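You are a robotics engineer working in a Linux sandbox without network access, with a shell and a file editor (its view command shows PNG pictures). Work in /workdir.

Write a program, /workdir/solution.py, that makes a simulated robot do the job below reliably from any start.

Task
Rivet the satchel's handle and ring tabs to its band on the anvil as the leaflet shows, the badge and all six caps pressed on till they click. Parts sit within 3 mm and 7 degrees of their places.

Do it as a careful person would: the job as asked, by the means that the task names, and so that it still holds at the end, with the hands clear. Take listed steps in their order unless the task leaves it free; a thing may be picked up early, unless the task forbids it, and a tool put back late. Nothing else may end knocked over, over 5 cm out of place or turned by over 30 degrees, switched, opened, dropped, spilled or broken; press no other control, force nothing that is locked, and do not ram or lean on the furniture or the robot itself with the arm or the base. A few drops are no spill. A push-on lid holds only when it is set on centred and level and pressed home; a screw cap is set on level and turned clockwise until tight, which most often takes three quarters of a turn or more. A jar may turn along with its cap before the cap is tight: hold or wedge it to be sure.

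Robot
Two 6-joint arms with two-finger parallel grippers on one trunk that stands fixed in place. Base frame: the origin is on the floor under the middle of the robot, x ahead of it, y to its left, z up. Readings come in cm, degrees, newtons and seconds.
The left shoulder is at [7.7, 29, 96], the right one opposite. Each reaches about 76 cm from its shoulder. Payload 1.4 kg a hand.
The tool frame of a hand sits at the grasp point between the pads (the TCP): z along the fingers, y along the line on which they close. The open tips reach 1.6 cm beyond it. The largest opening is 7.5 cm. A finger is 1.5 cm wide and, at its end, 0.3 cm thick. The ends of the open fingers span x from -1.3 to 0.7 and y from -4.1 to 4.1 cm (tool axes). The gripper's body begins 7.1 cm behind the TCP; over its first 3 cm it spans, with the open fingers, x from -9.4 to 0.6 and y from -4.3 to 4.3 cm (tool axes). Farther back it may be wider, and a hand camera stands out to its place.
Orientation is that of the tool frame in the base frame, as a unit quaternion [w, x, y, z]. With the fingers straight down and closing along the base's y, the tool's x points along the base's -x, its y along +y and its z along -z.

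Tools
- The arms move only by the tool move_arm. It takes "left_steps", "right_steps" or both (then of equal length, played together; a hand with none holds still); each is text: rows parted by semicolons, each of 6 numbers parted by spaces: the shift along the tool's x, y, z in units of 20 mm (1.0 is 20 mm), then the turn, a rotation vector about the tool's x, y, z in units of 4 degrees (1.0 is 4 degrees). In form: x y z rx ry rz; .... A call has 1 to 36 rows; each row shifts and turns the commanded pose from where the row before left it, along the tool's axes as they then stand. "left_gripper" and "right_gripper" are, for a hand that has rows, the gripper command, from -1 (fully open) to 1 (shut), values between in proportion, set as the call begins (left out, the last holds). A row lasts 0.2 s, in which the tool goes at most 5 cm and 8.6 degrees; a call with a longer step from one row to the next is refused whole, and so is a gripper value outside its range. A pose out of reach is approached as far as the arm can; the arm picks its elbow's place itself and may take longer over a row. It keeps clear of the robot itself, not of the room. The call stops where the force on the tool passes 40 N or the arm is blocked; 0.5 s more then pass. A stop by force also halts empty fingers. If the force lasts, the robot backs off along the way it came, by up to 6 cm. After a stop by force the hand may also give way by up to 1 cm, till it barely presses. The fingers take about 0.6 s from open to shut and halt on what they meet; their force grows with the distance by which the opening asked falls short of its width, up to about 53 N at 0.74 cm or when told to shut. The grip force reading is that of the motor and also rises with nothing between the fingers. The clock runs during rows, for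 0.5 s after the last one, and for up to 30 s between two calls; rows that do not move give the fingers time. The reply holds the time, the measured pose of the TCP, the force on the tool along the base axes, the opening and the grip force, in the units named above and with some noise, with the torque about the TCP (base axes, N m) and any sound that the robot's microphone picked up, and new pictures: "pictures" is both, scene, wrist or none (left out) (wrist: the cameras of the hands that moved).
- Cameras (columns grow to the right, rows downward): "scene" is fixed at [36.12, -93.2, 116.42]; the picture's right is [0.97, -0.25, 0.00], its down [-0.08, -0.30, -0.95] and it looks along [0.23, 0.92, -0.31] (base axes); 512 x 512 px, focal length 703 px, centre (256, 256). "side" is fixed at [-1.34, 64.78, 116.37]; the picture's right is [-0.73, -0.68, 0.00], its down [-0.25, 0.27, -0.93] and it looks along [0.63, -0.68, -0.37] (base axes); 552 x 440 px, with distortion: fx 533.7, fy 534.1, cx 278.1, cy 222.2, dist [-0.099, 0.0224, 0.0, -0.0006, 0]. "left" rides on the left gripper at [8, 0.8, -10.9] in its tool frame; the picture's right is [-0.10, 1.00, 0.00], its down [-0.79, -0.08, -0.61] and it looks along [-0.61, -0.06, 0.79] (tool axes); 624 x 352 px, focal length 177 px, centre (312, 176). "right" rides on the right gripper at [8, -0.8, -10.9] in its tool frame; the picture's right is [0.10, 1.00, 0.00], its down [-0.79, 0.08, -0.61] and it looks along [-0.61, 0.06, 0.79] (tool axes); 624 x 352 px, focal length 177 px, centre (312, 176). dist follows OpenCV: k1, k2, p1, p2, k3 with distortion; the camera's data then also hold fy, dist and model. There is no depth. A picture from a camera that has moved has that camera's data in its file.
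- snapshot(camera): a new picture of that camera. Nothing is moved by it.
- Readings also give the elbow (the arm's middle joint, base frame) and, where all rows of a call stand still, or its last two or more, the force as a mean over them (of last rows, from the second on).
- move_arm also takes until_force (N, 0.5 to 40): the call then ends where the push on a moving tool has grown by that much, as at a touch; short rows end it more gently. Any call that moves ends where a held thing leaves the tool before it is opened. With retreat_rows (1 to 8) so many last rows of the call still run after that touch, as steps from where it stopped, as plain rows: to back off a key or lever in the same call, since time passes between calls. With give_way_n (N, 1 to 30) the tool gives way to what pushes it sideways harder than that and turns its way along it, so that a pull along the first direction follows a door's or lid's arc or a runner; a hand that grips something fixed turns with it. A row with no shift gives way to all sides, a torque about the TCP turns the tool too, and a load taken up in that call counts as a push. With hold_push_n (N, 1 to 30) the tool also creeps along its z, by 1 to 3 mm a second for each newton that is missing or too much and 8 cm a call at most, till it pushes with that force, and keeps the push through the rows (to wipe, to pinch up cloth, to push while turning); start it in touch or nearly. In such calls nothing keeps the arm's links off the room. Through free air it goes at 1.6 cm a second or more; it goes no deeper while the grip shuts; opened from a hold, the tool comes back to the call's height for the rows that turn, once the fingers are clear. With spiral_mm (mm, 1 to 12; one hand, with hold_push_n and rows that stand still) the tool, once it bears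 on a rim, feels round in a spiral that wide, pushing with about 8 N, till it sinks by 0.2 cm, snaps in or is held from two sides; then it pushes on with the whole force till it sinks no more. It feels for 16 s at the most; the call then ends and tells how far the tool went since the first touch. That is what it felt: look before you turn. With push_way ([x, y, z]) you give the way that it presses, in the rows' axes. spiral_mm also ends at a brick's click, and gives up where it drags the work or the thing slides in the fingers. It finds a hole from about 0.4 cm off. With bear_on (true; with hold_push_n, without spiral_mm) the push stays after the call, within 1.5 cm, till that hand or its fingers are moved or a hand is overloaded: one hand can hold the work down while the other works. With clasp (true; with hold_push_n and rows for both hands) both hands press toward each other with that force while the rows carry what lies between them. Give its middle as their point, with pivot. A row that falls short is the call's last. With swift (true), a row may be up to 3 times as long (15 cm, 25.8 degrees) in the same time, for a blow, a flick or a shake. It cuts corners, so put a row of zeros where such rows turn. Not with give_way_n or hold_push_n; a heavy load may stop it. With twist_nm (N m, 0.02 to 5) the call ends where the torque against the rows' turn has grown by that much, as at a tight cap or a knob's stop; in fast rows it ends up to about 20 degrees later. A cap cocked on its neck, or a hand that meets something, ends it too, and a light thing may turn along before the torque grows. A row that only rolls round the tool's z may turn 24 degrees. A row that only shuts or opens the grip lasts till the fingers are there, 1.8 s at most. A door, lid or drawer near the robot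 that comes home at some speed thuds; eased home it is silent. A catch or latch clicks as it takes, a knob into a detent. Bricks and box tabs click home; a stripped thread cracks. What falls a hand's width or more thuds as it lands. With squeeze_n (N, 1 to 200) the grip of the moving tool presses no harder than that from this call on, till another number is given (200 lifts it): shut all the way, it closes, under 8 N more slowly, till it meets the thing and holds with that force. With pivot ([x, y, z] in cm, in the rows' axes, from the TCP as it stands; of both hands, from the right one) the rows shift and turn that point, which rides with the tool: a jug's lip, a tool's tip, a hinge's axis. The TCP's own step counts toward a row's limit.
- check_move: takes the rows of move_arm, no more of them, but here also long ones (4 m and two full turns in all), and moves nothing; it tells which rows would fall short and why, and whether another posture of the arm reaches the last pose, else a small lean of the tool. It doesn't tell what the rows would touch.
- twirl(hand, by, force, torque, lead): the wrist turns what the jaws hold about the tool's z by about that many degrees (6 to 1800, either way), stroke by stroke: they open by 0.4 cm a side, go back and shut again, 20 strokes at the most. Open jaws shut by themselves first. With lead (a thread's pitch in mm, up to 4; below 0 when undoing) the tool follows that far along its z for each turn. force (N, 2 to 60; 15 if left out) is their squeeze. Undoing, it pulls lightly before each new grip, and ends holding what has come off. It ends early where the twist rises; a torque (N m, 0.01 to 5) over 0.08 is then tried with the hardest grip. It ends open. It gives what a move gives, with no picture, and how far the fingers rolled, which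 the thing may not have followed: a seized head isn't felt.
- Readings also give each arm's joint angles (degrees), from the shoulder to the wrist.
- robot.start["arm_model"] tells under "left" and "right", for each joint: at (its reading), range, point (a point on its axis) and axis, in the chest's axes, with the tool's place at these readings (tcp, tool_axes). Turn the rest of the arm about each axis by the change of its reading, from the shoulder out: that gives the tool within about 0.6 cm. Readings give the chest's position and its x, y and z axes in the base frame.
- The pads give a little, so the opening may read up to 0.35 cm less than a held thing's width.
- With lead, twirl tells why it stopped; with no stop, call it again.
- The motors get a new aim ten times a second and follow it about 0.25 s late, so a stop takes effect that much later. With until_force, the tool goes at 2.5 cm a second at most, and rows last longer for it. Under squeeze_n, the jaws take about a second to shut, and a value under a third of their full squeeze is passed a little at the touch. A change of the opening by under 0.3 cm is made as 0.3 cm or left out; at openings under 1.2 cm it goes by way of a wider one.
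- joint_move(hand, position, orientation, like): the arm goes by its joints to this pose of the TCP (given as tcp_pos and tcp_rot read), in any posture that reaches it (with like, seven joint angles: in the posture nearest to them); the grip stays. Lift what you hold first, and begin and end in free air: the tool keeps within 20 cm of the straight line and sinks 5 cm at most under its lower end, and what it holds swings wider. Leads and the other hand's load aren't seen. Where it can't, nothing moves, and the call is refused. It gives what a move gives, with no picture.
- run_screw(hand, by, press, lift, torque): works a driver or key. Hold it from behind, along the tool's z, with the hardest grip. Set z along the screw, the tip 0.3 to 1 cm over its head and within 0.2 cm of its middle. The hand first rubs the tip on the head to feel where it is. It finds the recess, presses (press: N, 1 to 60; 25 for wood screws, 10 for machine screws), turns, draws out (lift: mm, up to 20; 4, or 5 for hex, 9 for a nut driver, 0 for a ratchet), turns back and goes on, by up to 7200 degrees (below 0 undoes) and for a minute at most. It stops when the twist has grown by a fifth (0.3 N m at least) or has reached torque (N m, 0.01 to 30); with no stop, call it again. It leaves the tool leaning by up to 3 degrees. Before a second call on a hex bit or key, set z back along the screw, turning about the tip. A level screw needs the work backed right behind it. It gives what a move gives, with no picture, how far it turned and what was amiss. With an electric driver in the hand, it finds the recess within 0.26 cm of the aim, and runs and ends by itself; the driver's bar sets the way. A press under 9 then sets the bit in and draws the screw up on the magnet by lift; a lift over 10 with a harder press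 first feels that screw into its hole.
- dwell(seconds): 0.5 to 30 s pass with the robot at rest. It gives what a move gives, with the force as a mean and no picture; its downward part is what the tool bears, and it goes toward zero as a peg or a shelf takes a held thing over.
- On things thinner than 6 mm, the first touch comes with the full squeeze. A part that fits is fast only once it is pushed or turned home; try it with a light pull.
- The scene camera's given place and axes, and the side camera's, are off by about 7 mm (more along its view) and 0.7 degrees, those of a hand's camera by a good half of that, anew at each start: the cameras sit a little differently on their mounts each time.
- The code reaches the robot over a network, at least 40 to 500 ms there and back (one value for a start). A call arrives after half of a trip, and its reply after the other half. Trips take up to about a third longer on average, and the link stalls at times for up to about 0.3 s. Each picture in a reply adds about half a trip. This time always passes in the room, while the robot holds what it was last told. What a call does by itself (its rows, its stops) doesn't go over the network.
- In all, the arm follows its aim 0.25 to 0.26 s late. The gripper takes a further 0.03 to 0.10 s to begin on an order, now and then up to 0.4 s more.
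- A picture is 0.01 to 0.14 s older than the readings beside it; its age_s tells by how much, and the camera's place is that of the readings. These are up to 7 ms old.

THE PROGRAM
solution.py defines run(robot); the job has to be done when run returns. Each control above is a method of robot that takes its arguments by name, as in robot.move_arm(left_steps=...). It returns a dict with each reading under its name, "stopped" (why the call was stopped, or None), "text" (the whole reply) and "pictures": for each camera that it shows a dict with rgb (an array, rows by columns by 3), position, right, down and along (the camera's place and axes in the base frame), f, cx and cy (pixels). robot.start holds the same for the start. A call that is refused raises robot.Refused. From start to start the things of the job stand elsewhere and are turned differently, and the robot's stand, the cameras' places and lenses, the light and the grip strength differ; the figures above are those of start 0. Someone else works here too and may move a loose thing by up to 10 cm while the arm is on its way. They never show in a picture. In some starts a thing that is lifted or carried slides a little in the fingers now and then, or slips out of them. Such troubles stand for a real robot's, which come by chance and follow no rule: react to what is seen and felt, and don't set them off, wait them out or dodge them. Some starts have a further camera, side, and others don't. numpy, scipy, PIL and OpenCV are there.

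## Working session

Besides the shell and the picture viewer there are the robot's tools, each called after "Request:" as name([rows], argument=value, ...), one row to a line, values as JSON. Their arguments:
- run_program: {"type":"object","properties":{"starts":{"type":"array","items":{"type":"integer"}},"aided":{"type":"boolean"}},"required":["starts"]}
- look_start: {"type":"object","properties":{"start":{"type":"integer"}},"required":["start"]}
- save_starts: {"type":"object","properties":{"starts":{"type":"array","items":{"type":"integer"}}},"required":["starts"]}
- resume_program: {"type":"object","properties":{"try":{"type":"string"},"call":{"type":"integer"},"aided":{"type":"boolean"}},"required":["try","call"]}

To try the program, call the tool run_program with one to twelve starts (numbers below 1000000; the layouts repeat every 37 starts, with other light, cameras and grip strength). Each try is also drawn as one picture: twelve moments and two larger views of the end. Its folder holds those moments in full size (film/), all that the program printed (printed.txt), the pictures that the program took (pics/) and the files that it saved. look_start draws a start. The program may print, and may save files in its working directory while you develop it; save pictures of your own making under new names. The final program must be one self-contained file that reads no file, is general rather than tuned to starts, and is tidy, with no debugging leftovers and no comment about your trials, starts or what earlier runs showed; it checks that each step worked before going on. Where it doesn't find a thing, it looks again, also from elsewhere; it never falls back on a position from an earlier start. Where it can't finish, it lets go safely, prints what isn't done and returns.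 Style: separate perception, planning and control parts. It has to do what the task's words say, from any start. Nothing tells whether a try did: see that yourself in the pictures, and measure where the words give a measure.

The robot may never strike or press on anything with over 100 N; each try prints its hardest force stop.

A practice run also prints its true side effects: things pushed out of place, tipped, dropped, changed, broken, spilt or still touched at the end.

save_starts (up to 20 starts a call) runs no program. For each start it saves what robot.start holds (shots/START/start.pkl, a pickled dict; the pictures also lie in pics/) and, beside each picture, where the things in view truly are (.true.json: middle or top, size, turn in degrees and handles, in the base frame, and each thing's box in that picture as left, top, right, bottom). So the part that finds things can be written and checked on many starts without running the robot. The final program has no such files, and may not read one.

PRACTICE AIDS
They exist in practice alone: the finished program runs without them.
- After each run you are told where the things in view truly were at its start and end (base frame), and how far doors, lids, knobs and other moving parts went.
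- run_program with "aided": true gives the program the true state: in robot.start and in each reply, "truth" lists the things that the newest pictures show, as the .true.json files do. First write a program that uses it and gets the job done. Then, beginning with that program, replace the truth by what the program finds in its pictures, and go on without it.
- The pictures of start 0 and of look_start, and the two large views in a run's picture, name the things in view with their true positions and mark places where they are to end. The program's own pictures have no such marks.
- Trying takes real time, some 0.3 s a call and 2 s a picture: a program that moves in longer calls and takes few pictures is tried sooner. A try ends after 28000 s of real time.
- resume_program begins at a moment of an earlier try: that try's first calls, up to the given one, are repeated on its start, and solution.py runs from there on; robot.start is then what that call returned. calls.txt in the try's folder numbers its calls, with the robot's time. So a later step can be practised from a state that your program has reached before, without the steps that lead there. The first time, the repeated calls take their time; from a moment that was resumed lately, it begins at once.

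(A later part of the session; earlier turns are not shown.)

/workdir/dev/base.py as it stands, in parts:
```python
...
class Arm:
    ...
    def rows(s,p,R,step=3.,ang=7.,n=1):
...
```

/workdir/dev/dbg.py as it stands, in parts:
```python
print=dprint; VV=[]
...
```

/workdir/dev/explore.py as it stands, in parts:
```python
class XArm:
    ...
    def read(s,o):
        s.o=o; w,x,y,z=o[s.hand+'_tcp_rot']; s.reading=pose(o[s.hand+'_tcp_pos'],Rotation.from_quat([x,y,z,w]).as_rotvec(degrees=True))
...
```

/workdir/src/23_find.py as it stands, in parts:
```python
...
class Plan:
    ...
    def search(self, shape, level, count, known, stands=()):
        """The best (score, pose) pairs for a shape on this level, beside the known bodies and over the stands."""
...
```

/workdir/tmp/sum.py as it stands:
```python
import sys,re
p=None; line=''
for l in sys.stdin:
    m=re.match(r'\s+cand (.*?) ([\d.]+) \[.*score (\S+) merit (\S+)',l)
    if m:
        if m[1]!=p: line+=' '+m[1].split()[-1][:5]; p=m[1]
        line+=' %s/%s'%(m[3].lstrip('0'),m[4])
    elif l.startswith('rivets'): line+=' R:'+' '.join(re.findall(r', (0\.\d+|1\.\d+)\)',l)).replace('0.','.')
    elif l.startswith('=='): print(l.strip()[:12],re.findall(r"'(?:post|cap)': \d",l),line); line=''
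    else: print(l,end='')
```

```bash
cd /workdir && cat src/23_find.py
```

```text
def ramp(values, low, high):
    return np.clip((values - low) / (high - low), 0, 1)


# How much colours, given by their channels, look like a material, from 0 to 1.
MATERIALS = {
    "light": lambda c: ramp(c("grey"), 0, 1.1),
    "gold": lambda c: ramp(c("gold"), 0.08, 0.3),
    "brown": lambda c: ramp(c("gold"), -0.04, -0.15) * ramp(c("grey"), 0.75, 0.55) * ramp(c("red"), 0.03, 0.1),
    "orange": lambda c: ramp(c("red"), 0.16, 0.22) * ramp(c("grey"), 0.45, 0.65),
    "wood": lambda c: ramp(abs(c("red") - 0.13), 0.1, 0.04) * ramp(c("gold"), -0.15, -0.05),
    "green": lambda c: ramp(c("red"), 0.0, -0.12) * ramp(c("gold"), 0.05, 0.2),
    "grey": lambda c: ramp(abs(c("red")), 0.07, 0.03) * ramp(c("grey"), 0.5, 0.75),
}


class Plan:
    """Looks down on the table: the views are laid out on a level of the bench, in cells of a fixed size."""

    def __init__(self, views, bench, screens=(), cell=0.2, low=(-27, -38), high=(30, 54)):
        self.views, self.bench, self.screens, self.cell, self.mosaics = views, bench, screens, cell, {}
        self.grid = np.stack(np.meshgrid(*(np.arange(a, b, cell) for a, b in zip(low, high))), -1)

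    def mosaic(self, material, height):
        """How much each cell looks like the material. Near views count most, and those hardly in
        which a screen may hide the cell."""
        if (material, height) not in self.mosaics:
            points = apply(self.bench, np.dstack([self.grid, np.full(self.grid.shape[:2], height)]))
            total = weights = 0
            for view in self.views:
                pixels, trust = view.project(points), np.full_like(view.clear, 30)
                for body in self.screens:
                    for piece in body.shape.solids:
                        fill(trust, view.project(apply(body.pose, piece.corners)))
                weight = sample(view.clear * trust, pixels, cv2.INTER_NEAREST) * norm(points - view.camera[:3, 3]) ** -3.0
                total = total + weight * MATERIALS[material](functools.partial(channel, view.values("rgb", pixels)))
                weights = weights + weight
            self.mosaics[material, height] = (total / np.maximum(weights, 1e-9)).astype(np.float32)
        return self.mosaics[material, height]

    def is_ours(self, place):
        """Whether a small part at this place belongs to the job, and not to the one beside it."""
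        x, y, _ = apply(inverse(self.bench), place)
        return x > -23 and y < 33

    def peaks(self, material, height, least):
        """The places at this height that look more like the material than those round them, the best first."""
        likeness = cv2.GaussianBlur(self.mosaic(material, height), (0, 0), 0.8)
        tops = (likeness == cv2.dilate(likeness, np.ones((7, 7)))) & (likeness > least)
        cells = self.grid[tops][np.argsort(-likeness[tops])]
        return apply(self.bench, prism(cells, height))

    def kernel(self, yaw, inside, reach):
        """A patch turned by yaw that averages over the cells where inside(along, across) holds."""
        ticks = np.arange(-int(reach / self.cell), int(reach / self.cell) + 1) * self.cell
        turned = (ticks + 1j * ticks[:, None]) * np.exp(-1j * np.radians(yaw))
        patch = inside(turned.real, turned.imag).astype(np.float32)
        return patch / patch.sum()

    def search(self, shape, level, count, known, stands=()):
        """The best (score, pose) pairs for a shape on this level, beside the known bodies and over the stands."""
        terms, yaws, reach = PATTERNS[shape]
        best, best_yaws = -np.inf, 0
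        for yaw in yaws:
            scores = sum(weight * cv2.filter2D(self.mosaic(material, level + height), -1, self.kernel(yaw, inside, reach),
                                               borderType=cv2.BORDER_REPLICATE) for weight, material, height, inside in terms)
            best, best_yaws = np.maximum(best, scores), np.where(scores > best, yaw, best_yaws)
        taken = np.zeros(self.grid.shape[:2], np.uint8)
        for body in known:
            for piece in body.shape.solids:
                corners = apply(inverse(self.bench) @ body.pose, piece.corners)
                fill(taken, (corners[:, :2] - self.grid[0, 0]) / self.cell)
        best, found = best - cv2.dilate(taken, np.ones((9, 9))), []
        for stand in stands:
            best -= norm(self.grid - apply(inverse(self.bench), stand.place)[:2]) > stand.shape.radius
        for _ in range(count):
            cell = np.unravel_index(best.argmax(), best.shape)
            found.append((best[cell], self.bench @ pose((*self.grid[cell], level), best_yaws[cell] * Z)))
            best[norm(self.grid - self.grid[cell]) < 2.5] = -np.inf
        return found


def box(half_length, half_width, x=0.0, y=0.0):
    return lambda along, across: (abs(along - x) < half_length) & (abs(across - y) < half_width)


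def rim(inner, outer):
    return lambda along, across: box(*outer)(along, across) & ~box(*inner)(along, across)


def mirrored(inside):
    return lambda along, across: inside(abs(along), abs(across))


def round_posts(inner, outer):
    def inside(along, across):
        distance = np.hypot(abs(along[..., None] - POST_PLACES).min(-1), across)
        return (inner <= distance) & (distance < outer)
    return inside


# What each kind of thing looks like from above: its terms, each a weight, a material, a height
# and a region; the yaws at which it may stand; and how far the terms reach.
PATTERNS = {
    ANVIL: ([(1, "light", 2.6, box(13.5, 0.9)), (-2, "light", 0.8, rim((14.2, 1.3), (15, 2.9))),
             (1, "light", 0.8, rim((15.3, 3.3), (16.3, 4.3)))], np.arange(20, 161, 2), 17),
    BLOCK: ([(1, "wood", 1.2, box(5.8, 7.8)), (-1, "wood", 1.2, rim((6.3, 8.3), (8, 10)))], np.arange(0, 180, 3), 13),
    BAND: ([(1, "orange", 0.3, box(14, 1.8)), (-1, "orange", 0.3, rim((14.4, 2.2), (15.6, 3.2)))],
           np.arange(-90, 90, 2), 16),
    STRIP: ([(-1, "light", 0.15, round_posts(0, 0.25)), (1, "light", 0.15, round_posts(0.45, 1.0)),
             (0.4, "grey", 0.15, box(13, 1.2)), (-0.3, "grey", 0.15, mirrored(box(8, 0.3, 0, 1.9)))],
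            np.arange(-90, 90, 1.5), 14),
    HANDLE: ([(0.7, "brown", 0.3, mirrored(box(2.2, 1.0, 8.2))), (0.3, "brown", 4.6, box(2, 0.6)),
              (-0.7, "brown", 0.3, mirrored(lambda a, b: (a > 7) & rim((10.9, 1.5), (11.8, 2.4))(a, b)))],
             np.arange(0, 180, 3), 12.5),
    TAB: ([(0.6, "brown", 0.3, box(0.9, 0.9, 0.1)), (0.3, "gold", 2.7, box(0.2, 0.7, 1.6)),
           (0.3, "gold", 1.4, lambda a, b: box(0.2, 0.2, 1.6, 1.35)(a, abs(b))),
           (-0.6, "brown", 0.3, lambda a, b: (a < 0.8) & rim((1.2, 1.3), (1.8, 1.9))(a, b))], np.arange(0, 360, 10), 2.7),
    BADGE: ([(0.5, "green", 0.75, box(0.55, 0.25)), (0.5, "gold", 0.6, mirrored(box(0.3, 0.35, 1.4))),
             (-0.5, "gold", 0.6, rim((2.1, 1.1), (2.5, 1.7)))], np.arange(0, 180, 7.5), 3.1),
}


def refine(body, views, blockers=(), reaches=(3, 2, 1.5)):
    """Fits the body's pose to its outlines; returns the share of them that was found in place."""
    for reach in reaches:
        sightings = [trace(view, body, reach, blockers) for view in views]
        adjust(sightings, [body], tolerance=reach / 2.5)
    return match_of(sightings)


def refine_from(starts, body, views, blockers, spread, enough=0.75):
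    """Fits the body's pose from each of the starts until one matches well; keeps the best."""
    best = (-1, None)
    for start in starts:
        body.pose = start
        body.expect(spread)
        best = max(best, (refine(body, views, blockers, (4, 3, 2, 1.5, 1.5)), body.pose), key=lambda pair: pair[0])
        if best[0] > enough:
            break
    body.pose = best[1]
    return best[0]


def likely_poses(body, views, blockers, poses, axes, count=3):
    """Yields those of the poses, each shifted by up to 1.2 cm along two axes, that suit the views best."""
    shifts = np.array(list(itertools.product(np.arange(-12, 13) / 10, repeat=2))) @ axes
    scores, shown = np.zeros((2, len(poses), len(shifts)))
    for view in views:
        placed = outer_frame(view, body)
        inward = inverse(view.camera) @ placed @ inverse(body.pose)
        offsets = shifts @ inward[:3, :3].T
        for look, points, _, normals in outline_samples(view, body, blockers, spacing=2 + body.shape.radius / 4):
            steps = normals * np.maximum(0.06 * view.scale(apply(placed, points)), 1)[:, None]
            for k, each in enumerate(poses):
                pixels = view.pixels(apply(inward @ each, points) + offsets[:, None])
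                inside, outside = (view.values(look.channel, pixels + k * steps, look.stitched) for k in (-1, 1))
                clear = sample(view.clear, pixels, cv2.INTER_NEAREST)
                scores[k] += np.sum(np.sqrt(ramp(contrast(look, inside, outside), 0.02, 0.3)) * clear, 1)
                shown[k] += clear.sum(1)
    scores = scores / np.maximum(shown, 0.7 * shown.max() + 1) - 0.03 * norm(shifts)
    for _ in range(count):
        k, j = np.unravel_index(scores.argmax(), scores.shape)
        scores[max(k - 2, 0):k + 3, norm(shifts - shifts[j]) < 0.35] = -np.inf
        yield shifted(poses[k], shifts[j])


def refit(body, match_at, poses, axes, views, blockers, doubt):
    """Fits the body's pose from where it was, or from a likely pose if that matches better by
    more than the doubt; returns the match."""
    start = body.pose
    fits = [(match_at(start), body.pose)]
    if fits[0][0] < 1 - doubt:
        body.pose = start
        fits += [(match_at(each), body.pose) for each in list(likely_poses(body, views[:2], blockers, poses, axes))]
    match, body.pose = max(fits, key=lambda fit: fit[0] + doubt * (fit is fits[0]))
    body.fits = [round(float(f[0]), 2) for f in fits]  #D
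    return match


def doubles(body, others):
    """Whether a post or cap has been fitted onto another one."""
    return body.shape in ROUND and any(
        other is not body and other.shape in ROUND and norm(other.middle - body.middle) < 0.6 for other in others)


def refind(body, views, blockers):
    """Fits the pose of a standing part anew, also if it has been nudged; returns how well that matches."""
    spins = body.shape in ROUND and tilt_of(body.pose) % 140 < 40
    sweep = 0 if spins else min(50 / body.shape.radius, 20)

    def match_at(start):
        body.pose = start
        body.expect((0.15, 0.15, 0.1 if body.shape in ROUND else 0.02, 0, 0, sweep / 6))
        match = refine(body, views, blockers, (4, 3, 2, 1.5)) * (not doubles(body, blockers))
        return min(match, 0.2 + least_match([trace(view, body, 1.5, blockers) for view in views], body))

    poses = [nudged(body.pose, np.r_[0 * Z, turn * Z]) for turn in np.unique(np.linspace(-sweep, sweep, 15))]
    return refit(body, match_at, poses, np.array([X, Y]), views, blockers, 0.1)


PINCH = pose((0.1, 0, FINGER_END - 0.6))  # about where the pads hold a part


def track_shutting(body, view, blockers):
    """Fits the pose of a part that the fingers have just pushed into line, and that still stands."""
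    if body.shape in ROUND:
        body.expect((0.1, 0.03, 0.06, 1, 2, 0))
    else:
        up = view.fingers[2, :3]
        ahead = unit(np.cross(Y, up))
        body.expect((0.1, 0.05, 0.01, 3 if body.shape in TALL else 0.3, 0.05, 1),
                    frame(PINCH[:3, 3], ahead, np.cross(up, ahead), up))
    refine(body, [view], blockers, (6, 4, 3, 2, 1.5) if body.shape in TALL else (3, 2, 1.5))


def track(body, view, blockers, first):
    """Fits the pose of a held part, also if it has turned between the fingers; it cannot have slid
    far from its first pose without dropping."""
    def slide():
        return apply(body.pose @ inverse(first), PINCH[:3, 3]) - PINCH[:3, 3]

    def match_at(start):
        body.pose = start
        body.expect((0.1, 0.03, 0.06, 1, 2, 0) if body.shape in ROUND else
                    (0.04, 0.02, 0.02, 1.5 if body.shape in TALL else 0.3, 1.5, 0.3), None if body.shape in ROUND else PINCH)
        return refine(body, [view], blockers, (3, 2, 1.5)) - 0.3 * max(norm(slide()) - 0.3, 0)

    if body.shape in ROUND:
        start, match = body.pose, match_of([trace(view, body, 1.5, blockers)])
        body.fits = [round(float(match), 2), round(float(match_at(start)), 2)]  #D
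        if match_at(start) < max(match + 0.3, 0.75):
            body.pose = start
        return
    turns = np.linspace(-1, 1, 21) * min(130 / body.shape.radius, 30)
    poses = [PINCH @ pose(turn=turn * Y) @ inverse(PINCH) @ shifted(body.pose, -slide()) for turn in turns]
    refit(body, match_at, poses, 0.6 * np.array([X, Z]), [view], blockers, 0.25)


def best_views(views, place, blockers, count, radius=0.55):
    """The views that show most of a small thing at this place, and largest."""
    probes = place + radius * np.array([X, -X, Y, -Y, Z, 0 * Z])
    merits = [np.mean(view.shows(probes) & ~hidden(view, probes, blockers)) ** 3 * view.scale(place)
              if view.shows(place) else 0 for view in views]
    return [views[i] for i in np.argsort(merits)[::-1][:count] if merits[i] > 0.3 * max(merits)]


BORE_PROBES = np.array([prism(circle(0.42), 0), prism(circle(0.1), 0)])


def silhouette(view, body):
    """The pixels round a small body, and how much of each it covers."""
    middle = apply(body.pose, body.shape.middle)
    half = int(min(1.25 * view.scale(middle) * norm(view.rays(view.project(middle))) + 3, 60))
    corner = np.round(view.project(middle)) - half
    drawn = np.zeros((8 * half, 8 * half), np.uint8)
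    for piece in body.shape.solids:
        fill(drawn, (view.project(apply(body.pose, piece.corners)) - corner + 0.5) * 4 - 0.5, 255)
    drawn = cv2.resize(drawn.astype(np.float32) / 255, None, None, 0.25, 0.25, cv2.INTER_AREA)
    return np.dstack(np.meshgrid(*[np.arange(2 * half)] * 2)) + corner, cv2.GaussianBlur(drawn, (0, 0), 0.8)


def bore_shows(view, cap):
    """How well a view should show a cap's bore, from 0 to 1."""
    facing = -unit(view.camera[:3, 3] - cap.place) @ cap.pose[:3, 2]
    return ramp(facing, 0.3, 0.55) * ramp(view.scale(cap.place), 6, 12) * view.shows(apply(cap.pose, BORE_PROBES)).all()


def bore_darkness(view, cap, shift):
    """How much darker than most of the rim round it a cap's bore is."""
    rim, bore = view.values("grey", view.project(apply(cap.pose, BORE_PROBES)) + shift)
    return 1 - bore.min() / max(np.percentile(rim, 20), 0.05)


def gold_match(body, views, play=0.25):
    """How well a gold body explains the gold round it, from about 1 down; each view may be off by the play."""
    misfit = total = 1e-6
    evidence = 0
    for view in views:
        pixels, drawn = silhouette(view, body)
        near, shift = cv2.dilate(drawn, np.ones((5, 5))) > 0.02, np.zeros(2)
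        limit = play * view.scale(body.place)
        for step in (1, 1, 0):
            usable = sample(view.clear, pixels + shift) * near
            gold = ramp(view.values("gold", pixels + shift), 0.05, 0.43)
            seen, modelled = (np.tensordot(usable * each + 1e-9, pixels) / np.sum(usable * each + 1e-9)
                              for each in (gold, drawn))
            shift = np.clip(shift + step * (seen - modelled), -limit, limit)
        misfit, total = misfit + np.sum(usable * (gold - drawn) ** 2), total + np.sum(usable * drawn ** 2)
        sharpness = body.shape is CAP and bore_shows(view, body)
        if sharpness:
            evidence += sharpness * np.clip(0.6 * (bore_darkness(view, body, shift) - 0.1 - 0.16 * sharpness), -0.08, 0.12)
    return 1 - misfit / total + np.clip(evidence, -0.15, 0.15)


# Each way that a post or cap can rest: the turn of its axis from upright, the height of its
# origin, and the point of its axis that looks like its middle.
RESTS = [(POST, 0, 0.0, 0.45), (POST, 106, 0.53, 0.5), (CAP, 0, 0.0, 0.45), (CAP, 90, 0.6, 0.45),
         (CAP, 180, 0.95, 0.45)]


def identify(place, level, views, blockers, rests=RESTS):
    """The post or cap, resting on this level, that best explains the gold at this place."""
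    best = (-np.inf, None)
    for shape, tilt, height, middle in rests:
        options = []
        for yaw in np.arange(0, 360, 22.5) if tilt % 180 else [0]:
            guess = pose(turn=yaw * Z) @ pose(turn=tilt * Y)
            guess[:3, 3] = *(place - middle * guess[:3, 2])[:2], level + height
            options.append(Body(shape, guess, (1, 1, 0.03, 0, 0, 20 * (tilt % 180 > 0))))
        body = max(options, key=lambda option: gold_match(option, views))
        refine(body, views, blockers, (2, 1.5, 1.5))
        best = max(best, (gold_match(body, views) - 0.015 * (tilt > 0), body), key=lambda pair: pair[0])
    return best


def reidentify(body, views, blockers, supports):
    """What a post or cap turns out to be in these views, and how well that explains them."""
    lowest, under = apply(body.pose, body.shape.corners)[:, 2].min(), level_at(body.middle, supports)
    level = under if -0.1 < lowest - under < 0.7 else lowest
    return identify(triangulate(views, np.r_[apply(body.pose, 0.45 * Z)[:2], level + 0.45]), level, views, blockers)


def level_at(place, supports):
    """The height of the top of whatever lies under this place."""
    level = TABLE
    for body in supports:
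        inward = inverse(body.pose)
        for piece in body.shape.solids:
            start, end = apply(inward, [(*place[:2], TABLE + 10), (*place[:2], TABLE)])
            level = max(level, TABLE + 10 * (1 - piece.crossed(start, end[None], 0)[0]))
    return TABLE + ANVIL_PLATE if abs(level - TABLE - 0.58) < 0.05 else level


def find_rivets(plan, supports, blockers, known):
    """The posts and caps that the plan shows besides the known ones; the surest first."""
    options = []
    for height in (0, 1.0, 2.1, 2.85):
        for place in plan.peaks("gold", height + 0.45, 0.22):
            levels = (level_at(place + step, supports) for step in 0.45 * np.array([0 * X, X, -X, Y, -Y]))
            level = next((level for level in levels if abs(level - TABLE - height) < 0.45), None)
            place[2] = (level or 0) + 0.45
            if level is None or not plan.is_ours(place) or any(
                    body.shape.distance(apply(inverse(body.pose), [place])) < 0.35 for body in (*known, *blockers)):
                continue
            seeing = best_views(plan.views, place, blockers, 6)
            if len(seeing) > 1:
                place = triangulate(seeing, place)
                if np.percentile([view.values("gold", view.project(place)) for view in seeing], 30) > 0.14:
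                    options.append(identify(place, level, seeing, blockers))
    found = []
    for score, body in sorted(options, key=lambda pair: -pair[0]):
        if score > 0.45 and all(norm((body.middle - other.middle)[:2]) > 0.95 for other in (*known, *found)):
            body.certainty = score
            found.append(body)
    print('rivets', [describe((b.certainty, b)) for b in found])  #D
    return found


def triangulate(views, place):
    """Moves a place on its level to the middle of the gold that the views show round it."""
    ticks = np.linspace(-0.8, 0.8, 17)
    around = np.dstack([*np.meshgrid(ticks, ticks), np.zeros((17, 17))]).reshape(-1, 3)
    for _ in range(2):
        gold = np.mean([np.clip(view.values("gold", view.project(place + around)), 0, 0.4)
                        for view in views], 0)
        weight = np.maximum(gold - 0.5 * gold.max(), 0) + 1e-9
        place = place + weight @ around / weight.sum()
    return place
```

```bash
cd /workdir && grep -n "does not go into" runs/049*/dev.txt | head; for r in 049_start136; do n=$(grep -n "post does not go into" runs/$r/dev.txt | head -1 | cut -d: -f1); sed -n "$((n-62)),$((n+2))p" runs/$r/dev.txt | cut -c1-220; done
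```

```text
runs/049_start119/dev.txt:246:TROUBLE the post does not go into its place call 484
runs/049_start123/dev.txt:210:TROUBLE the post does not go into its place call 533
runs/049_start79/dev.txt:94:TROUBLE the post does not go into its place call 188
runs/049_start85/dev.txt:172:TROUBLE the post does not go into its place call 397
runs/049_start85/dev.txt:405:TROUBLE the badge does not go into its place call 756sed: invalid option -- '6'
Usage: sed [OPTION]... {script-only-if-no-other-script} [input-file]...

  -n, --quiet, --silent
                 suppress automatic printing of pattern space
      --debug
                 annotate program execution
  -e script, --expression=script
                 add the script to the commands to be executed
  -f script-file, --file=script-file
                 add the contents of script-file to the commands to be executed
  --follow-symlinks
                 follow symlinks when processing in place
  -i[SUFFIX], --in-place[=SUFFIX]
                 edit files in place (makes backup if SUFFIX supplied)
  -l N, --line-length=N
                 specify the desired line-wrap length for the 'l' command
  --posix
                 disable all GNU extensions.
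  -E, -r, --regexp-extended
                 use extended regular expressions in the script
                 (for portability use POSIX -E).
  -s, --separate
                 consider files as separate rather than as a single,
                 continuous long stream.
      --sandbox
                 operate in sandbox mode (disable e/r/w commands).
  -u, --unbuffered
                 load minimal amounts of data from the input files and flush
                 the output buffers more often
  -z, --null-data
                 separate lines by NUL characters
      --help     display this help and exit
      --version  output version information and exit

If no -e, --expression, -f, or --file option is given, then the first
non-option argument is taken as the sed script to interpret.  All
remaining arguments are names of input files; if no input files are
specified, then the standard input is read.

GNU sed home page: <https://www.gnu.org/software/sed/>.
General help using GNU software: <https://www.gnu.org/gethelp/>.
```

```bash
cd /workdir && python3 dev/sum.py 049; cat dev/sum.py; grep -h "DABS post" runs/04[5-9]*/dev.txt | awk '{print $4}' | sort -n | uniq -c
```

```text
== start76 steps 13 call 608 real 2406 | relays 1 lost 0 refused 0 | dabs p2 p3 p3 p3 p3 p4 s2 b2 b2 r1 r1 h3 c1 c1 c11 c1 c1 c1 | snaps tipb25 c33 c20 c20 c20 c20 c33
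== start79 steps 3 call 434 real 1520 | relays 0 lost 0 refused 0 | dabs p5 p10 p3 p4 p18 p8 s7 b3 | snaps 
    the post does not go into its place@188; a badge astray@442; no badge can be taken up@606; no badge can be taken up@688; no badge can be taken up@770; no badge can be taken up@852; no badge can be taken up@934; no badge can be taken up@1016
    Stopped: no badge can be taken up.
== start85 steps 14 call 1051 real 4021 | relays 3 lost 1 refused 0 | dabs p3 p10 p7 p1 p5 p8 s7 b1 b1 r1 r1 h4 c1 c1 c1 c1 c5 c5 | snaps tipb25 c33 c20 c20 c25 c20 c20
    the post does not go into its place@397; the right arm was stopped on its way@400; a post astray@401; the badge does not go into its place@756
    TRAVEL ['stopped in row 24 (right hand): the held thing left the tool; the commanded pose is now the measured one']
== start119 steps 16 call 890 real 3223 | relays 5 lost 0 refused 0 | dabs p2 p5 p9 p5 p1 p18 s1 b2 b2 r1 r1 h2 c1 c1 c1 c1 c1 c2 | snaps tipb20 c20 c20 c33 c29 c29 c20
    there is no room for the fingers at the post@389; a post astray@406; the post does not go into its place@484; a cap astray@849
== start123 steps 15 call 991 real 3248 | relays 5 lost 0 refused 0 | dabs p10 p2 p2 p2 p5 p10 s4 b1 b2 r1 r1 h1 c4 c1 c1 c1 c9 c1 | snaps tipb29 c25 c20 c20 c25 c33 c20
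    a cap astray@251; the post does not go into its place@533; there is no room for the fingers at the post@607; a ring tab astray@754
== start136 steps 10 call 1089 real 4085 | relays 6 lost 0 refused 0 | dabs p9 p2 p9 p5 p2 p5 s2 b10 b2 b2 b1 b2 b2 b2 b2 b1 r2 r1 h9 c1 | snaps tipb33 c20
    a post astray@345; a post astray@500
        if s.n==LIMIT: raise RuntimeError('call limit')
    RuntimeError: call limit
import sys,glob,re,collections
for d in sorted(glob.glob('/workdir/runs/%s_start*'%sys.argv[1]),key=lambda d:int(d.split('start')[1])):
    try: L=open(d+'/dev.txt').read().split('\n')
    except Exception: print(d,'no log'); continue
    done=[l for l in L if l.startswith('STEP DONE')]
    dabs=' '.join(l.split()[1][0]+l.split()[-1] for l in L if 'DABS' in l)
    snaps=' '.join(('' if 'HELD' in l else 'tip')+l.split()[1][0]+('' if l.split()[2]=='True' else 'NO')+l.split()[3] for l in L if l.strip().startswith('SNAP'))
    print('==',d.split('_')[1],'steps',len(done),done[-1][done[-1].index('call'):] if done else '','| relays',sum(l.startswith('RELAY') for l in L),'lost',sum(l.startswith('LOST') for l in L),'refused',sum('  refused' in l for l in L),'| dabs',dabs,'| snaps',snaps)
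    T=[l[8:].replace(' is not where it should be',' astray').replace(' call ','@')[:60] for l in L if l.startswith('TROUBLE')]
    if T: print('   ','; '.join(T))
    for l in L:
        if l.startswith(('Stopped','TRAVEL')) or 'Error' in l: print('   ',l[:200])
     14 1
     51 2
     27 3
     13 4
     34 5
      1 6
      6 7
      7 8
      4 9
     10 10
      1 13
      1 15
      1 16
      2 17
      4 18
      1 24
      1 25
      1 26
      1 28
      1 31
```

```bash
cd /workdir && sed -n "50,96p" runs/049_start79/dev.txt | cut -c1-200; echo; sed -n "165,212p" runs/049_start123/dev.txt | cut -c1-200
```

```text
  in hand [1.0, 1.0] [0. 0. 0. 0. 0. 0.] w 0.33 T-est [0.34 0.1  0.09] t0/0
   dab [-0.08  0.09 -0.14] seen [-0.09  0.1  -0.14  0.08  0.39  0.31] h 76.48 [ 0.  -0.1  3.8]
   levelled [-0.12  0.04  0.09] T-est [ 0.46  0.16 -0.65] t0/0
   dab [ 0.23  0.01 -0.01] seen [ 0.24  0.01 -0.01 -0.09 -0.42  0.08] h 76.60 [-0.8  0.2  3.1]
   dab [ 0.02  0.06 -0.01] seen [ 0.03  0.05 -0.01 -0.08 -0.31  0.08] h 76.61 [-1.8  0.3  3. ]
   dab [ 0.07  0.06 -0.02] seen [ 0.08  0.05 -0.02 -0.3  -0.28  0.  ] h 76.60 [-1.9  0.5  3. ]
   dab [ 0.05  0.02 -0.03] seen [ 0.06  0.01 -0.03 -0.16 -0.3  -0.08] h 76.59 [-0.6  0.3  3.6]
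   dab [ 0.04  0.2  -0.04] seen [ 0.05  0.2  -0.04  0.03 -0.33  0.25] h 76.58 [-0.5  0.1  3.4]
   dab [ 0.06  0.1  -0.06] seen [ 0.08  0.09 -0.06 -0.16 -0.3  -0.  ] h 76.55 [-1.4  0.6  2.5]
   dab [ 0.01  0.03 -0.05] seen [ 0.02  0.02 -0.05 -0.18 -0.41  0.05] h 76.57 [-2.1  0.6  3.2]
   dab [ 0.    0.2  -0.06] seen [ 0.02  0.19 -0.06 -0.16 -0.3   0.11] h 76.56 [ 0.6 -0.3  3.9]
  in hand [1.0, 1.0] [0. 0. 0. 0. 0. 0.] w 0.33 T-est [ 0.49  0.03 -0.01] t2/0
   dab [-0.15 -0.01 -0.05] seen [-0.16 -0.   -0.05  0.06  0.19  0.06] h 76.58 [ 1.  -0.2  4.9]
   levelled [-0.04  0.01  0.03] T-est [ 0.73  0.02 -0.06] t3/0
   dab [-0.08 -0.17 -0.01] seen [-0.09 -0.18 -0.01 -0.16  0.22 -0.08] h 76.62 [-0.8  0.1  2.9]
   dab [-0.02 -0.13  0.01] seen [-0.03 -0.13  0.01 -0.15  0.1  -0.24] h 76.63 [-0.7  0.3  3.6]
   dab [ 0.02 -0.01 -0.03] seen [ 0.01 -0.02 -0.03 -0.09  0.09  0.01] h 76.60 [-1.3  0.5  3.7]
   dab [-0.05 -0.17 -0.01] seen [-0.04 -0.18 -0.01 -0.11 -0.02 -0.06] h 76.61 [-0.4  0.2  3.5]
   dab [-0.01  0.06 -0.06] seen [-0.02  0.06 -0.06  0.06  0.18 -0.08] h 76.56 [ 0.7 -0.4  4.4]
   dab [-0.06  0.   -0.02] seen [-0.08  0.01 -0.02  0.07  0.44 -0.03] h 76.61 [-1.9  0.5  4.2]
   dab [ 0.01 -0.07 -0.05] seen [-0.   -0.07 -0.05 -0.08  0.2  -0.07] h 76.57 [-1.7  0.5  3.6]
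   dab [ 0.04  0.19 -0.03] seen [ 0.03  0.19 -0.04 -0.03  0.08  0.31] h 76.59 [-1.   0.5  4. ]
  in hand [1.0, 1.0] [0. 0. 0. 0. 0. 0.] w 0.33 T-est [0.53 0.   0.02] t4/1
   dab [-0.16  0.03 -0.02] seen [-0.17  0.03 -0.02  0.09  0.3  -0.21] h 76.60 [-1.3  0.4  3.4]
   levelled [-0.02  0.01  0.02] T-est [ 0.75 -0.   -0.1 ] t5/1
   dab [-0.14 -0.11 -0.01] seen [-0.15 -0.1  -0.01  0.07  0.3  -0.2 ] h 76.62 [0.1 0.5 4.6]
   dab [ 0.02  0.05 -0.03] seen [ 0.02  0.06 -0.03  0.14  0.17  0.03] h 76.59 [-1.1  0.5  3. ]
   dab [ 0.03 -0.02 -0.01] seen [ 0.02 -0.02 -0.01  0.05  0.19 -0.05] h 76.62 [-1.2  0.8  3.1]
   dab [-0.09 -0.25 -0.  ] seen [-0.1  -0.25 -0.   -0.11  0.2  -0.02] h 76.62 [-1.5  0.6  3.5]
   dab [ 0.06  0.05 -0.03] seen [ 0.05  0.05 -0.03  0.05  0.18 -0.07] h 76.59 [-0.7  0.8  3.4]
   dab [-0.05 -0.17  0.  ] seen [-0.06 -0.18  0.   -0.22  0.22 -0.1 ] h 76.63 [-0.6  0.1  3.2]
   dab [ 0.02 -0.08 -0.08] seen [ 0.02 -0.08 -0.08 -0.01  0.08 -0.05] h 76.54 [-1.3  0.5  3.3]
   dab [ 0.06  0.11 -0.03] seen [ 0.05  0.11 -0.03  0.01  0.08 -0.08] h 76.60 [-0.8  0.4  3.5]
  in hand [0.83, 1.0] [0. 0. 0. 0. 0. 0.] w 0.33 T-est [0.56 0.03 0.  ] t7/1
   dab [-0.11  0.07 -0.02] seen [-0.13  0.08 -0.02  0.09  0.42  0.18] h 76.59 [-1.5  0.6  4.2]
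   levelled [-0.02  0.01  0.02] T-est [ 0.88 -0.07 -0.02] t8/1
   dab [-0.01 -0.13 -0.03] seen [-0.02 -0.13 -0.03  0.05  0.17  0.08] h 76.58 [-1.8  0.7  4.5]
   dab [ 0.03  0.14 -0.03] seen [ 0.02  0.14 -0.03  0.07  0.3   0.23] h 76.59 [0.6 0.6 4.9]
   dab [ 0.02  0.04 -0.01] seen [ 0.02  0.04 -0.01 -0.05  0.07  0.1 ] h 76.61 [-0.5  0.1  4.7]
   dab [ 0.01 -0.09 -0.07] seen [ 0.01 -0.09 -0.07  0.03  0.05  0.17] h 76.55 [-0.3 -0.2  5. ]
   dab [ 0.05  0.06 -0.  ] seen [ 0.05  0.06 -0.    0.07 -0.09  0.02] h 76.62 [-0.1  0.4  4.9]
   dab [-0.12 -0.34 -0.01] seen [-0.14 -0.35 -0.01 -0.24  0.32 -0.16] h 76.61 [-1.   0.1  4.8]
   dab [-0.05 -0.17 -0.02] seen [-0.05 -0.18 -0.02 -0.12  0.19 -0.22] h 76.60 [-1.   0.7  4.7]
   dab [ 0.01 -0.01 -0.02] seen [ 0.01 -0.02 -0.02 -0.09 -0.04  0.01] h 76.59 [-0.3  0.6  5.6]
TROUBLE the post does not go into its place call 188
  in hand [0.38, 0.99] [-0.14 -0.01 -0.02 -0.09  0.31  0.  ] w 0.33 T-est [ 0.47 -0.08 -0.17] t12/0
  in hand [0.38, 0.99] [-0.12 -0.01 -0.02 -0.06  0.33 -0.  ] w 0.33 T-est [ 0.42 -0.08 -0.13] t12/0

  in hand [1.0, 1.0] [0. 0. 0. 0. 0. 0.] w 0.32 T-est [ 0.7  -0.16 -0.09] t1/0
  in hand [0.88, 0.87] [0. 0. 0. 0. 0. 0.] w 0.32 T-est [ 0.76 -0.19 -0.01] t1/0
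   dab [ 0.02  0.16 -0.08] seen [ 0.02  0.17 -0.08  0.13 -0.09 -0.19] h 76.71 [0.1 0.6 3.5]
   levelled [-0.08  0.04  0.02] T-est [ 0.94 -0.12 -0.8 ] t1/0
   dab [ 0.06  0.05 -0.01] seen [ 0.08  0.05 -0.   -0.03 -0.52 -0.02] h 76.78 [-0.4  0.7  4.8]
   dab [ 0.09  0.01 -0.01] seen [ 0.11  0.01 -0.01  0.04 -0.7   0.01] h 76.78 [-0.3 -0.2  2.9]
   dab [0.04 0.09 0.  ] seen [ 0.06  0.09  0.01  0.02 -0.53 -0.07] h 76.79 [-0.   0.5  3.8]
   dab [-0.01  0.02 -0.02] seen [ 0.01  0.02 -0.01  0.   -0.42  0.04] h 76.77 [-1.1 -0.9  3.4]
   dab [-0.02 -0.02  0.  ] seen [-0.   -0.02  0.    0.01 -0.48 -0.44] h 76.79 [-0.3  1.   3.8]
   dab [ 0.01  0.14 -0.  ] seen [ 0.04  0.14  0.    0.02 -0.69 -0.11] h 76.79 [-1.1 -0.4  3.5]
   dab [-0.02 -0.05  0.01] seen [-0.   -0.06  0.01 -0.1  -0.4  -0.03] h 76.80 [-0.6  0.6  4.4]
   dab [-0.08  0.06 -0.  ] seen [-0.07  0.06 -0.    0.09 -0.45 -0.11] h 76.79 [-0.7 -0.8  3.6]
  in hand [0.73, 1.0] [0. 0. 0. 0. 0. 0.] w 0.32 T-est [ 0.83 -0.16 -0.05] t1/1
   dab [-0.01  0.05 -0.02] seen [-0.01  0.06 -0.03  0.35  0.05  0.05] h 76.75 [-0.2  0.7  6.2]
   levelled [-0.02  0.01  0.01] T-est [ 1.25 -0.07 -0.18] t0/1
   dab [-0.01  0.07 -0.  ] seen [-0.02  0.08 -0.    0.31  0.22  0.26] h 76.77 [-1.2 -0.6  4.6]
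   dab [ 0.17 -0.01  0.  ] seen [ 0.17  0.   -0.    0.42 -0.03 -0.28] h 76.77 [-0.9  0.9  5.5]
   dab [-0.01  0.15 -0.  ] seen [-0.02  0.16 -0.01  0.31  0.27 -0.04] h 76.77 [-1.2 -0.8  3.5]
   dab [ 0.16 -0.05  0.01] seen [ 0.17 -0.03  0.01  0.39 -0.29 -0.42] h 76.78 [-0.8 -0.4  3.8]
   dab [0.04 0.03 0.  ] seen [ 0.04  0.05 -0.    0.53  0.1  -0.03] h 76.77 [-0.7 -0.   4.4]
   dab [-0.07  0.1  -0.  ] seen [-0.08  0.12 -0.    0.45  0.13  0.14] h 76.77 [-1.2 -0.6  4.8]
   dab [ 0.13 -0.16 -0.01] seen [ 0.13 -0.14 -0.01  0.38 -0.18 -0.39] h 76.77 [-0.3 -0.7  3. ]
   dab [-0.    0.11 -0.02] seen [-0.    0.12 -0.02  0.46  0.01  0.  ] h 76.75 [-0.5  0.2  4.2]
  in hand [0.93, 1.0] [0. 0. 0. 0. 0. 0.] w 0.32 T-est [ 0.86 -0.22 -0.1 ] t1/0
   dab [ 0.    0.06 -0.03] seen [-0.01  0.07 -0.03  0.37  0.29 -0.19] h 76.75 [-0.1  0.5  5.2]
   levelled [-0.03  0.02  0.01] T-est [ 1.29 -0.04 -0.13] t0/0
   dab [0.07 0.03 0.02] seen [ 0.07  0.04  0.02  0.46  0.05 -0.2 ] h 76.80 [-1.2 -0.5  4. ]
   dab [ 0.13 -0.14  0.03] seen [ 0.13 -0.12  0.03  0.35 -0.2  -0.21] h 76.81 [-1.   0.4  5. ]
   dab [-0.07  0.12  0.01] seen [-0.07  0.13  0.    0.38  0.07  0.  ] h 76.79 [-1.1 -0.   4.6]
   dab [-0.07 -0.16 -0.  ] seen [-0.08 -0.15 -0.    0.09  0.24 -0.24] h 76.78 [-1.4 -1.1  4.3]
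   dab [-0.03  0.03 -0.02] seen [-0.03  0.04 -0.02  0.27 -0.07 -0.17] h 76.76 [-0.7  0.6  4.8]
   dab [-0.07  0.16  0.01] seen [-0.08  0.17  0.    0.28  0.1   0.07] h 76.79 [-1.3 -0.8  4.1]
   dab [ 0.15 -0.05  0.01] seen [ 0.16 -0.04  0.01  0.34 -0.2  -0.19] h 76.79 [-0.6  0.4  4.1]
   dab [-0.05  0.19  0.  ] seen [-0.04  0.2   0.    0.38 -0.19  0.26] h 76.78 [-1.4 -0.8  3.7]
  in hand [0.67, 1.0] [ 0.08  0.    0.02 -0.1  -0.34 -0.  ] w 0.32 T-est [ 1.   -0.24  0.01] t1/0
   dab [-0.03 -0.04 -0.06] seen [-0.04 -0.04 -0.07 -0.01  0.19 -0.01] h 76.77 [-0.   1.   5.6]
   levelled [-0.06  0.03  0.02] T-est [ 1.26 -0.27 -0.16] t0/0
   dab [ 0.19 -0.01 -0.03] seen [ 0.19 -0.01 -0.03 -0.01 -0.09 -0.37] h 76.73 [-1.3 -0.6  5. ]
   dab [ 0.16  0.   -0.02] seen [ 0.17  0.02 -0.02  0.33 -0.18  0.  ] h 76.74 [-1.1 -0.5  5. ]
   dab [-0.1   0.12 -0.01] seen [-0.1   0.12 -0.01  0.09  0.16  0.02] h 76.75 [-0.8  0.5  5.7]
   dab [ 0.1  -0.16 -0.03] seen [ 0.11 -0.15 -0.03  0.15 -0.14 -0.25] h 76.73 [-0.8 -0.5  4.8]
   dab [-0.06  0.09 -0.01] seen [-0.07  0.09 -0.01  0.08  0.15 -0.09] h 76.75 [-1.1 -0.1  5.2]
   dab [-0.03  0.08 -0.01] seen [-0.03  0.09 -0.01  0.08  0.05  0.27] h 76.75 [-0.7  0.5  4.8]
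   dab [ 0.08 -0.01 -0.01] seen [ 0.09 -0.01 -0.01  0.11 -0.29 -0.26] h 76.75 [-0.6 -0.1  4.6]
   dab [-0.12  0.18 -0.04] seen [-0.13  0.19 -0.04  0.26  0.12  0.22] h 76.72 [-1.2 -0.1  5. ]
TROUBLE the post does not go into its place call 533
  in hand [0.93, 0.87] [0. 0. 0. 0. 0. 0.] w 0.32 T-est [ 0.75 -0.02  0.06] t1/0
  in hand [0.93, 1.0] [0. 0. 0. 0. 0. 0.] w 0.32 T-est [ 0.71 -0.01  0.06] t0/0
```

```bash
cd /workdir && cat > tmp/dabs.py <<'E'
import glob,re,sys,numpy as np
np.set_printoptions(precision=3,suppress=True)
kind=sys.argv[1]; rows=[]
for d in sorted(sum([glob.glob('runs/%s_start*'%g) for g in sys.argv[2:]],[])):
    try: L=open(d+'/dev.txt').read().split('\n')
    except: continue
    plan=None
    for i,l in enumerate(L):
        if l.startswith('PLAN'): plan=l
        if l.strip().startswith('DABS '+kind):
            n=int(l.split()[-1])-1
            dl=[x for x in L[i-3:i] if x.strip().startswith('dab')][-1]
            miss=np.array(dl.split('[')[1].split(']')[0].split(),float)
            off=0.035*np.sqrt(n)*np.array([np.cos(2.4*n),np.sin(2.4*n)])
            m=re.search(r'->\[(.*?)\] (\w+) cost \S+ tilt (\S+)->(\S+) az (\S+)->(\S+)',plan)
            goal=np.array(m.group(1).split(),float); hand=m.group(2); tilt=float(m.group(4)); az=float(m.group(6))
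            base=np.array([6,30 if hand=='left' else -30]); r=goal[:2]-base; ra=np.arctan2(r[1],r[0])
            e=off+miss[:2]
            rot=lambda a:np.array([[np.cos(a),np.sin(a)],[-np.sin(a),np.cos(a)]])
            rows.append((*e,*(rot(np.radians(az))@e),*(rot(ra)@e),hand=='left',tilt,az,np.degrees(ra),np.hypot(*r),n+1))
R=np.array(rows); print(len(R))
for name,s in (('all',R[:,6]>=0),('left',R[:,6]==1),('right',R[:,6]==0),('n>=4',R[:,11]>=4),('n>=9',R[:,11]>=9),('tilt<10',R[:,7]<10),('tilt>=10',R[:,7]>=10)):
    print(name,s.sum(),'base',R[s,:2].mean(0),R[s,:2].std(0),'tool',R[s,2:4].mean(0),R[s,2:4].std(0),'radial',R[s,4:6].mean(0),R[s,4:6].std(0))
print(R[R[:,11]>=9].round(2))
E
python3 tmp/dabs.py post 045 046 047 048 049; python3 tmp/dabs.py cap 045 046 047 048 049 | head -8
```

```text
181
all 181 base [-0.091 -0.007] [0.092 0.09 ] tool [-0.096  0.008] [0.1   0.075] radial [-0.106  0.005] [0.091 0.073]
left 95 base [-0.079  0.054] [0.085 0.063] tool [-0.084  0.035] [0.092 0.062] radial [-0.088  0.019] [0.08  0.077]
right 86 base [-0.103 -0.073] [0.098 0.066] tool [-0.11  -0.021] [0.107 0.077] radial [-0.126 -0.01 ] [0.099 0.065]
n>=4 89 base [-0.133 -0.016] [0.086 0.094] tool [-0.128  0.013] [0.104 0.083] radial [-0.149  0.002] [0.085 0.069]
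n>=9 28 base [-0.174 -0.024] [0.101 0.106] tool [-0.175  0.01 ] [0.119 0.085] radial [-0.188 -0.019] [0.106 0.075]
tilt<10 52 base [-0.039  0.032] [0.055 0.073] tool [-0.03   0.028] [0.069 0.066] radial [-0.053  0.029] [0.054 0.066]
tilt>=10 129 base [-0.112 -0.022] [0.096 0.092] tool [-0.123  0.   ] [0.098 0.077] radial [-0.128 -0.004] [0.095 0.074]
[[  -0.1     0.04   -0.08    0.07   -0.11   -0.      1.     25.     15.
   -26.31   40.61    9.  ]
 [  -0.24   -0.13   -0.27    0.     -0.27    0.06    0.     15.     30.
    41.31   48.32   16.  ]
 [  -0.26   -0.05   -0.26    0.09   -0.19   -0.19    1.     45.     30.
   -32.92   43.24   18.  ]
 [  -0.2    -0.11   -0.23   -0.06   -0.23    0.03    0.     20.     15.
    35.92   50.63   24.  ]
 [  -0.25    0.1    -0.16    0.21   -0.26    0.01    1.     40.     30.
   -18.73   42.66   15.  ]
 [  -0.23   -0.02   -0.23    0.04   -0.22    0.07    0.     30.     15.
    23.1    55.56   13.  ]
 [  -0.27   -0.19   -0.33   -0.03   -0.32   -0.06    0.     30.     30.
    25.43   56.58   10.  ]
 [  -0.1    -0.15   -0.16   -0.08   -0.16   -0.08    0.     45.     30.
    29.35   65.28   17.  ]
 [  -0.32    0.18   -0.37   -0.01   -0.37    0.02    1.     50.    -30.
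   -26.2    63.42   17.  ]
 [  -0.13   -0.04   -0.06   -0.13   -0.14    0.01    0.     15.    -45.
    22.94   46.69   18.  ]
 [  -0.16   -0.12   -0.18   -0.08   -0.19   -0.05    0.     20.     15.
    24.65   50.83   26.  ]
 [  -0.28    0.04   -0.28   -0.03   -0.28   -0.01    1.     20.    -15.
    -9.76   51.34   31.  ]
 [  -0.13    0.06   -0.14    0.03   -0.14    0.03    1.     20.    -15.
   -12.48   51.82   10.  ]
 [  -0.03   -0.06    0.     -0.07    0.01   -0.07    1.     20.    -30.
   -33.95   55.33   25.  ]
 [  -0.06   -0.13    0.02   -0.14   -0.11   -0.1     0.     25.    -30.
    24.06   49.06   10.  ]
 [  -0.09    0.05   -0.05    0.09   -0.1     0.02    1.     20.     30.
   -18.06   43.55   10.  ]
 [  -0.06    0.09   -0.04   -0.1    -0.09    0.06    1.      5.   -121.
   -21.99   39.26   28.  ]
 [  -0.16   -0.15   -0.22    0.01   -0.22    0.01    0.     25.     45.
    46.68   53.06   10.  ]
 [  -0.04    0.02   -0.03    0.03   -0.04    0.01    1.      5.     15.
    -8.31   41.54   10.  ]
 [   0.03    0.      0.03   -0.02    0.03    0.01    1.     10.     45.
   -12.7    36.39    9.  ]
 [  -0.24    0.07   -0.18    0.18   -0.24   -0.08    1.     25.     30.
   -32.87   42.38   18.  ]
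 [  -0.06   -0.04   -0.04    0.06   -0.05   -0.05    1.      5.     90.
   -12.11   41.93   10.  ]
 [  -0.32   -0.04   -0.29    0.12   -0.24   -0.21    1.     45.     30.
   -34.71   49.88   10.  ]
 [  -0.28    0.02   -0.27   -0.05   -0.27   -0.08    1.     45.    -15.
   -22.27   65.16    9.  ]
 [  -0.19   -0.15   -0.23   -0.03   -0.23   -0.04    0.     45.     30.
    29.27   65.46    9.  ]
 [  -0.15    0.22   -0.26    0.05   -0.21    0.16    1.     25.    -45.
   -18.     53.73   10.  ]
 [  -0.38   -0.19   -0.43    0.02   -0.43   -0.01    0.     30.     30.
    25.3    56.63   18.  ]
 [  -0.19    0.04   -0.14    0.13   -0.19   -0.03    1.      5.     30.
   -21.29   43.79   10.  ]]
95
all 95 base [-0.021  0.019] [0.084 0.078] tool [-0.009  0.012] [0.097 0.066] radial [-0.025  0.02 ] [0.096 0.061]
left 60 base [-0.014  0.029] [0.066 0.068] tool [-0.005  0.007] [0.073 0.067] radial [-0.024  0.02 ] [0.071 0.063]
right 35 base [-0.035  0.002] [0.106 0.089] tool [-0.014  0.02 ] [0.127 0.063] radial [-0.028  0.02 ] [0.128 0.056]
n>=4 13 base [-0.111 -0.001] [0.109 0.112] tool [-0.114 -0.021] [0.119 0.095] radial [-0.129 -0.007] [0.122 0.071]
n>=9 7 base [-0.134 -0.024] [0.13  0.124] tool [-0.144 -0.016] [0.136 0.106] radial [-0.141 -0.027] [0.153 0.084]
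tilt<10 17 base [-0.023  0.016] [0.047 0.073] tool [0.04  0.021] [0.056 0.057] radial [-0.029  0.019] [0.05  0.067]
tilt>=10 78 base [-0.021  0.019] [0.09  0.079] tool [-0.019  0.01 ] [0.1   0.068] radial [-0.025  0.02 ] [0.103 0.059]
```

```bash
cd /workdir && cat > tmp/dabs2.py <<'E'
import glob,re,sys,numpy as np
np.set_printoptions(precision=3,suppress=True,linewidth=200)
kind=sys.argv[1]; rows=[]
vec=lambda l,k=1:np.array(l.split('[')[k].split(']')[0].split(),float)
for d in sorted(sum([glob.glob('runs/%s_start*'%g) for g in sys.argv[2:]],[])):
    try: L=open(d+'/dev.txt').read().split('\n')
    except: continue
    plan=None
    for i,l in enumerate(L):
        if l.startswith('PLAN'): plan=l; lev=np.zeros(3); rise=0;inh=np.zeros(6); first=True
        if l.strip().startswith('levelled'):
            lev=lev+vec(l)
        if l.strip().startswith('in hand') and plan and first: inh=vec(l); first=False
        if l.strip().startswith('DABS '+kind):
            n=int(l.split()[-1])-1
            dl=[x for x in L[i-3:i] if x.strip().startswith('dab')][-1]
            miss=vec(dl)
            off=0.035*np.sqrt(n)*np.array([np.cos(2.4*n),np.sin(2.4*n)])
            m=re.search(r'->\[(.*?)\] (\w+) cost \S+ tilt (\S+)->(\S+) az (\S+)->(\S+)',plan)
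            goal=np.array(m.group(1).split(),float); hand=m.group(2); tilt=float(m.group(4)); az=float(m.group(6))
            base=np.array([6,30 if hand=='left' else -30]); r=goal[:2]-base; ra=np.arctan2(r[1],r[0])
            e=off+miss[:2]
            rot=lambda a:np.array([[np.cos(a),np.sin(a)],[-np.sin(a),np.cos(a)]])
            rows.append(dict(e=e,az=np.radians(az),ra=ra,tilt=tilt,r=np.hypot(*r),n=n+1,lev=lev,inh=inh,run=d,left=hand=='left',z=miss[2]))
u=lambda a:np.array([np.cos(a),np.sin(a)])
def fit(name,F):
    A=np.vstack([np.array(F(r)).T for r in rows]); b=np.concatenate([r['e'] for r in rows])
    c=np.linalg.lstsq(A,b,rcond=None)[0]; res=(b-A@c).reshape(-1,2)
    rad=np.array([[x@u(r['ra']),x@u(r['ra']+np.pi/2)] for x,r in zip(res,rows)])
    print(name,c,'rms',rad.std(0),'p90',np.percentile(np.hypot(*res.T),[50,90,97])); return res
fit('radial',lambda r:[u(r['ra'])])
fit('tool',lambda r:[u(r['az'])])
fit('radial,tilt',lambda r:[u(r['ra']),u(r['az'])*r['tilt']/30])
fit('radial,tool,tilt',lambda r:[u(r['ra']),u(r['az']),u(r['az'])*r['tilt']/30])
fit('radial,tilt,lev',lambda r:[u(r['ra']),u(r['az'])*r['tilt']/30,r['lev'][:2]])
fit('radial,tilt,lev,r',lambda r:[u(r['ra']),u(r['ra'])*(r['r']-50)/10,u(r['az'])*r['tilt']/30,r['lev'][:2]])
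fit('radial,tilt,lev,inh',lambda r:[u(r['ra']),u(r['az'])*r['tilt']/30,r['lev'][:2],u(r['az'])*r['inh'][0],u(r['az'])*r['inh'][2]])
fit('tilt only',lambda r:[u(r['az'])*r['tilt']/30])
for lo,hi in((0,4),(4,9),(9,17),(17,27),(27,37),(37,60)):
    S=[r for r in rows if lo<=r['tilt']<hi]
    if S: print(lo,hi,len(S),np.mean([[r['e']@u(r['az']),r['e']@u(r['ra']),r['lev'][:2]@u(r['az']),r['n']] for r in S],0))
E
python3 tmp/dabs2.py post 045 046 047 048 049; python3 tmp/dabs2.py cap 045 046 047 048 049; python3 tmp/dabs2.py badge 045 046 047 048 049 | head -3
```

```text
radial [-0.106] rms [0.091 0.073] p90 [0.098 0.183 0.222]
tool [-0.096] rms [0.086 0.078] p90 [0.104 0.185 0.233]
radial,tilt [-0.064 -0.079] rms [0.078 0.069] p90 [0.081 0.159 0.186]
radial,tool,tilt [-0.063 -0.002 -0.077] rms [0.078 0.068] p90 [0.081 0.159 0.186]
radial,tilt,lev [-0.059 -0.061  0.187] rms [0.076 0.069] p90 [0.084 0.156 0.182]
radial,tilt,lev,r [-0.067 -0.017 -0.048  0.199] rms [0.075 0.068] p90 [0.084 0.154 0.186]
radial,tilt,lev,inh [-0.06  -0.069  0.25  -0.856  2.172] rms [0.074 0.066] p90 [0.086 0.153 0.175]
tilt only [-0.125] rms [0.079 0.074] p90 [0.094 0.174 0.206]
0 4 7 [ 0.005 -0.076 -0.104  4.143]
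4 9 45 [-0.035 -0.049 -0.099  3.622]
9 17 35 [-0.078 -0.083 -0.1    4.914]
17 27 41 [-0.114 -0.117 -0.086  7.098]
27 37 17 [-0.163 -0.178 -0.14   5.647]
37 60 36 [-0.158 -0.159 -0.141  5.333]
radial [-0.025] rms [0.096 0.061] p90 [0.078 0.167 0.209]
tool [-0.009] rms [0.096 0.062] p90 [0.071 0.161 0.217]
radial,tilt [-0.021 -0.011] rms [0.096 0.061] p90 [0.073 0.163 0.212]
radial,tool,tilt [-0.022  0.03  -0.042] rms [0.095 0.058] p90 [0.072 0.164 0.203]
radial,tilt,lev [-0.021 -0.011  0.   ] rms [0.096 0.061] p90 [0.073 0.163 0.212]
radial,tilt,lev,r [-0.019  0.002 -0.012  0.   ] rms [0.096 0.061] p90 [0.073 0.162 0.212]
radial,tilt,lev,inh [-0.023 -0.006  0.     0.089  1.076] rms [0.093 0.062] p90 [0.073 0.162 0.22 ]
tilt only [-0.025] rms [0.096 0.061] p90 [0.068 0.166 0.217]
0 4 8 [ 0.021 -0.024  0.     1.   ]
4 9 9 [ 0.057 -0.034  0.     1.667]
9 17 29 [-0.004 -0.026  0.     1.897]
17 27 18 [-0.009 -0.003  0.     2.556]
27 37 21 [-0.044 -0.042  0.     3.286]
37 60 10 [-0.029 -0.022  0.     4.1  ]
radial [0.019] rms [0.09  0.088] p90 [0.096 0.165 0.198]
tool [0.] rms [0.09  0.088] p90 [0.101 0.173 0.195]
radial,tilt [ 0.026 -0.013] rms [0.09  0.087] p90 [0.101 0.17  0.191]
```

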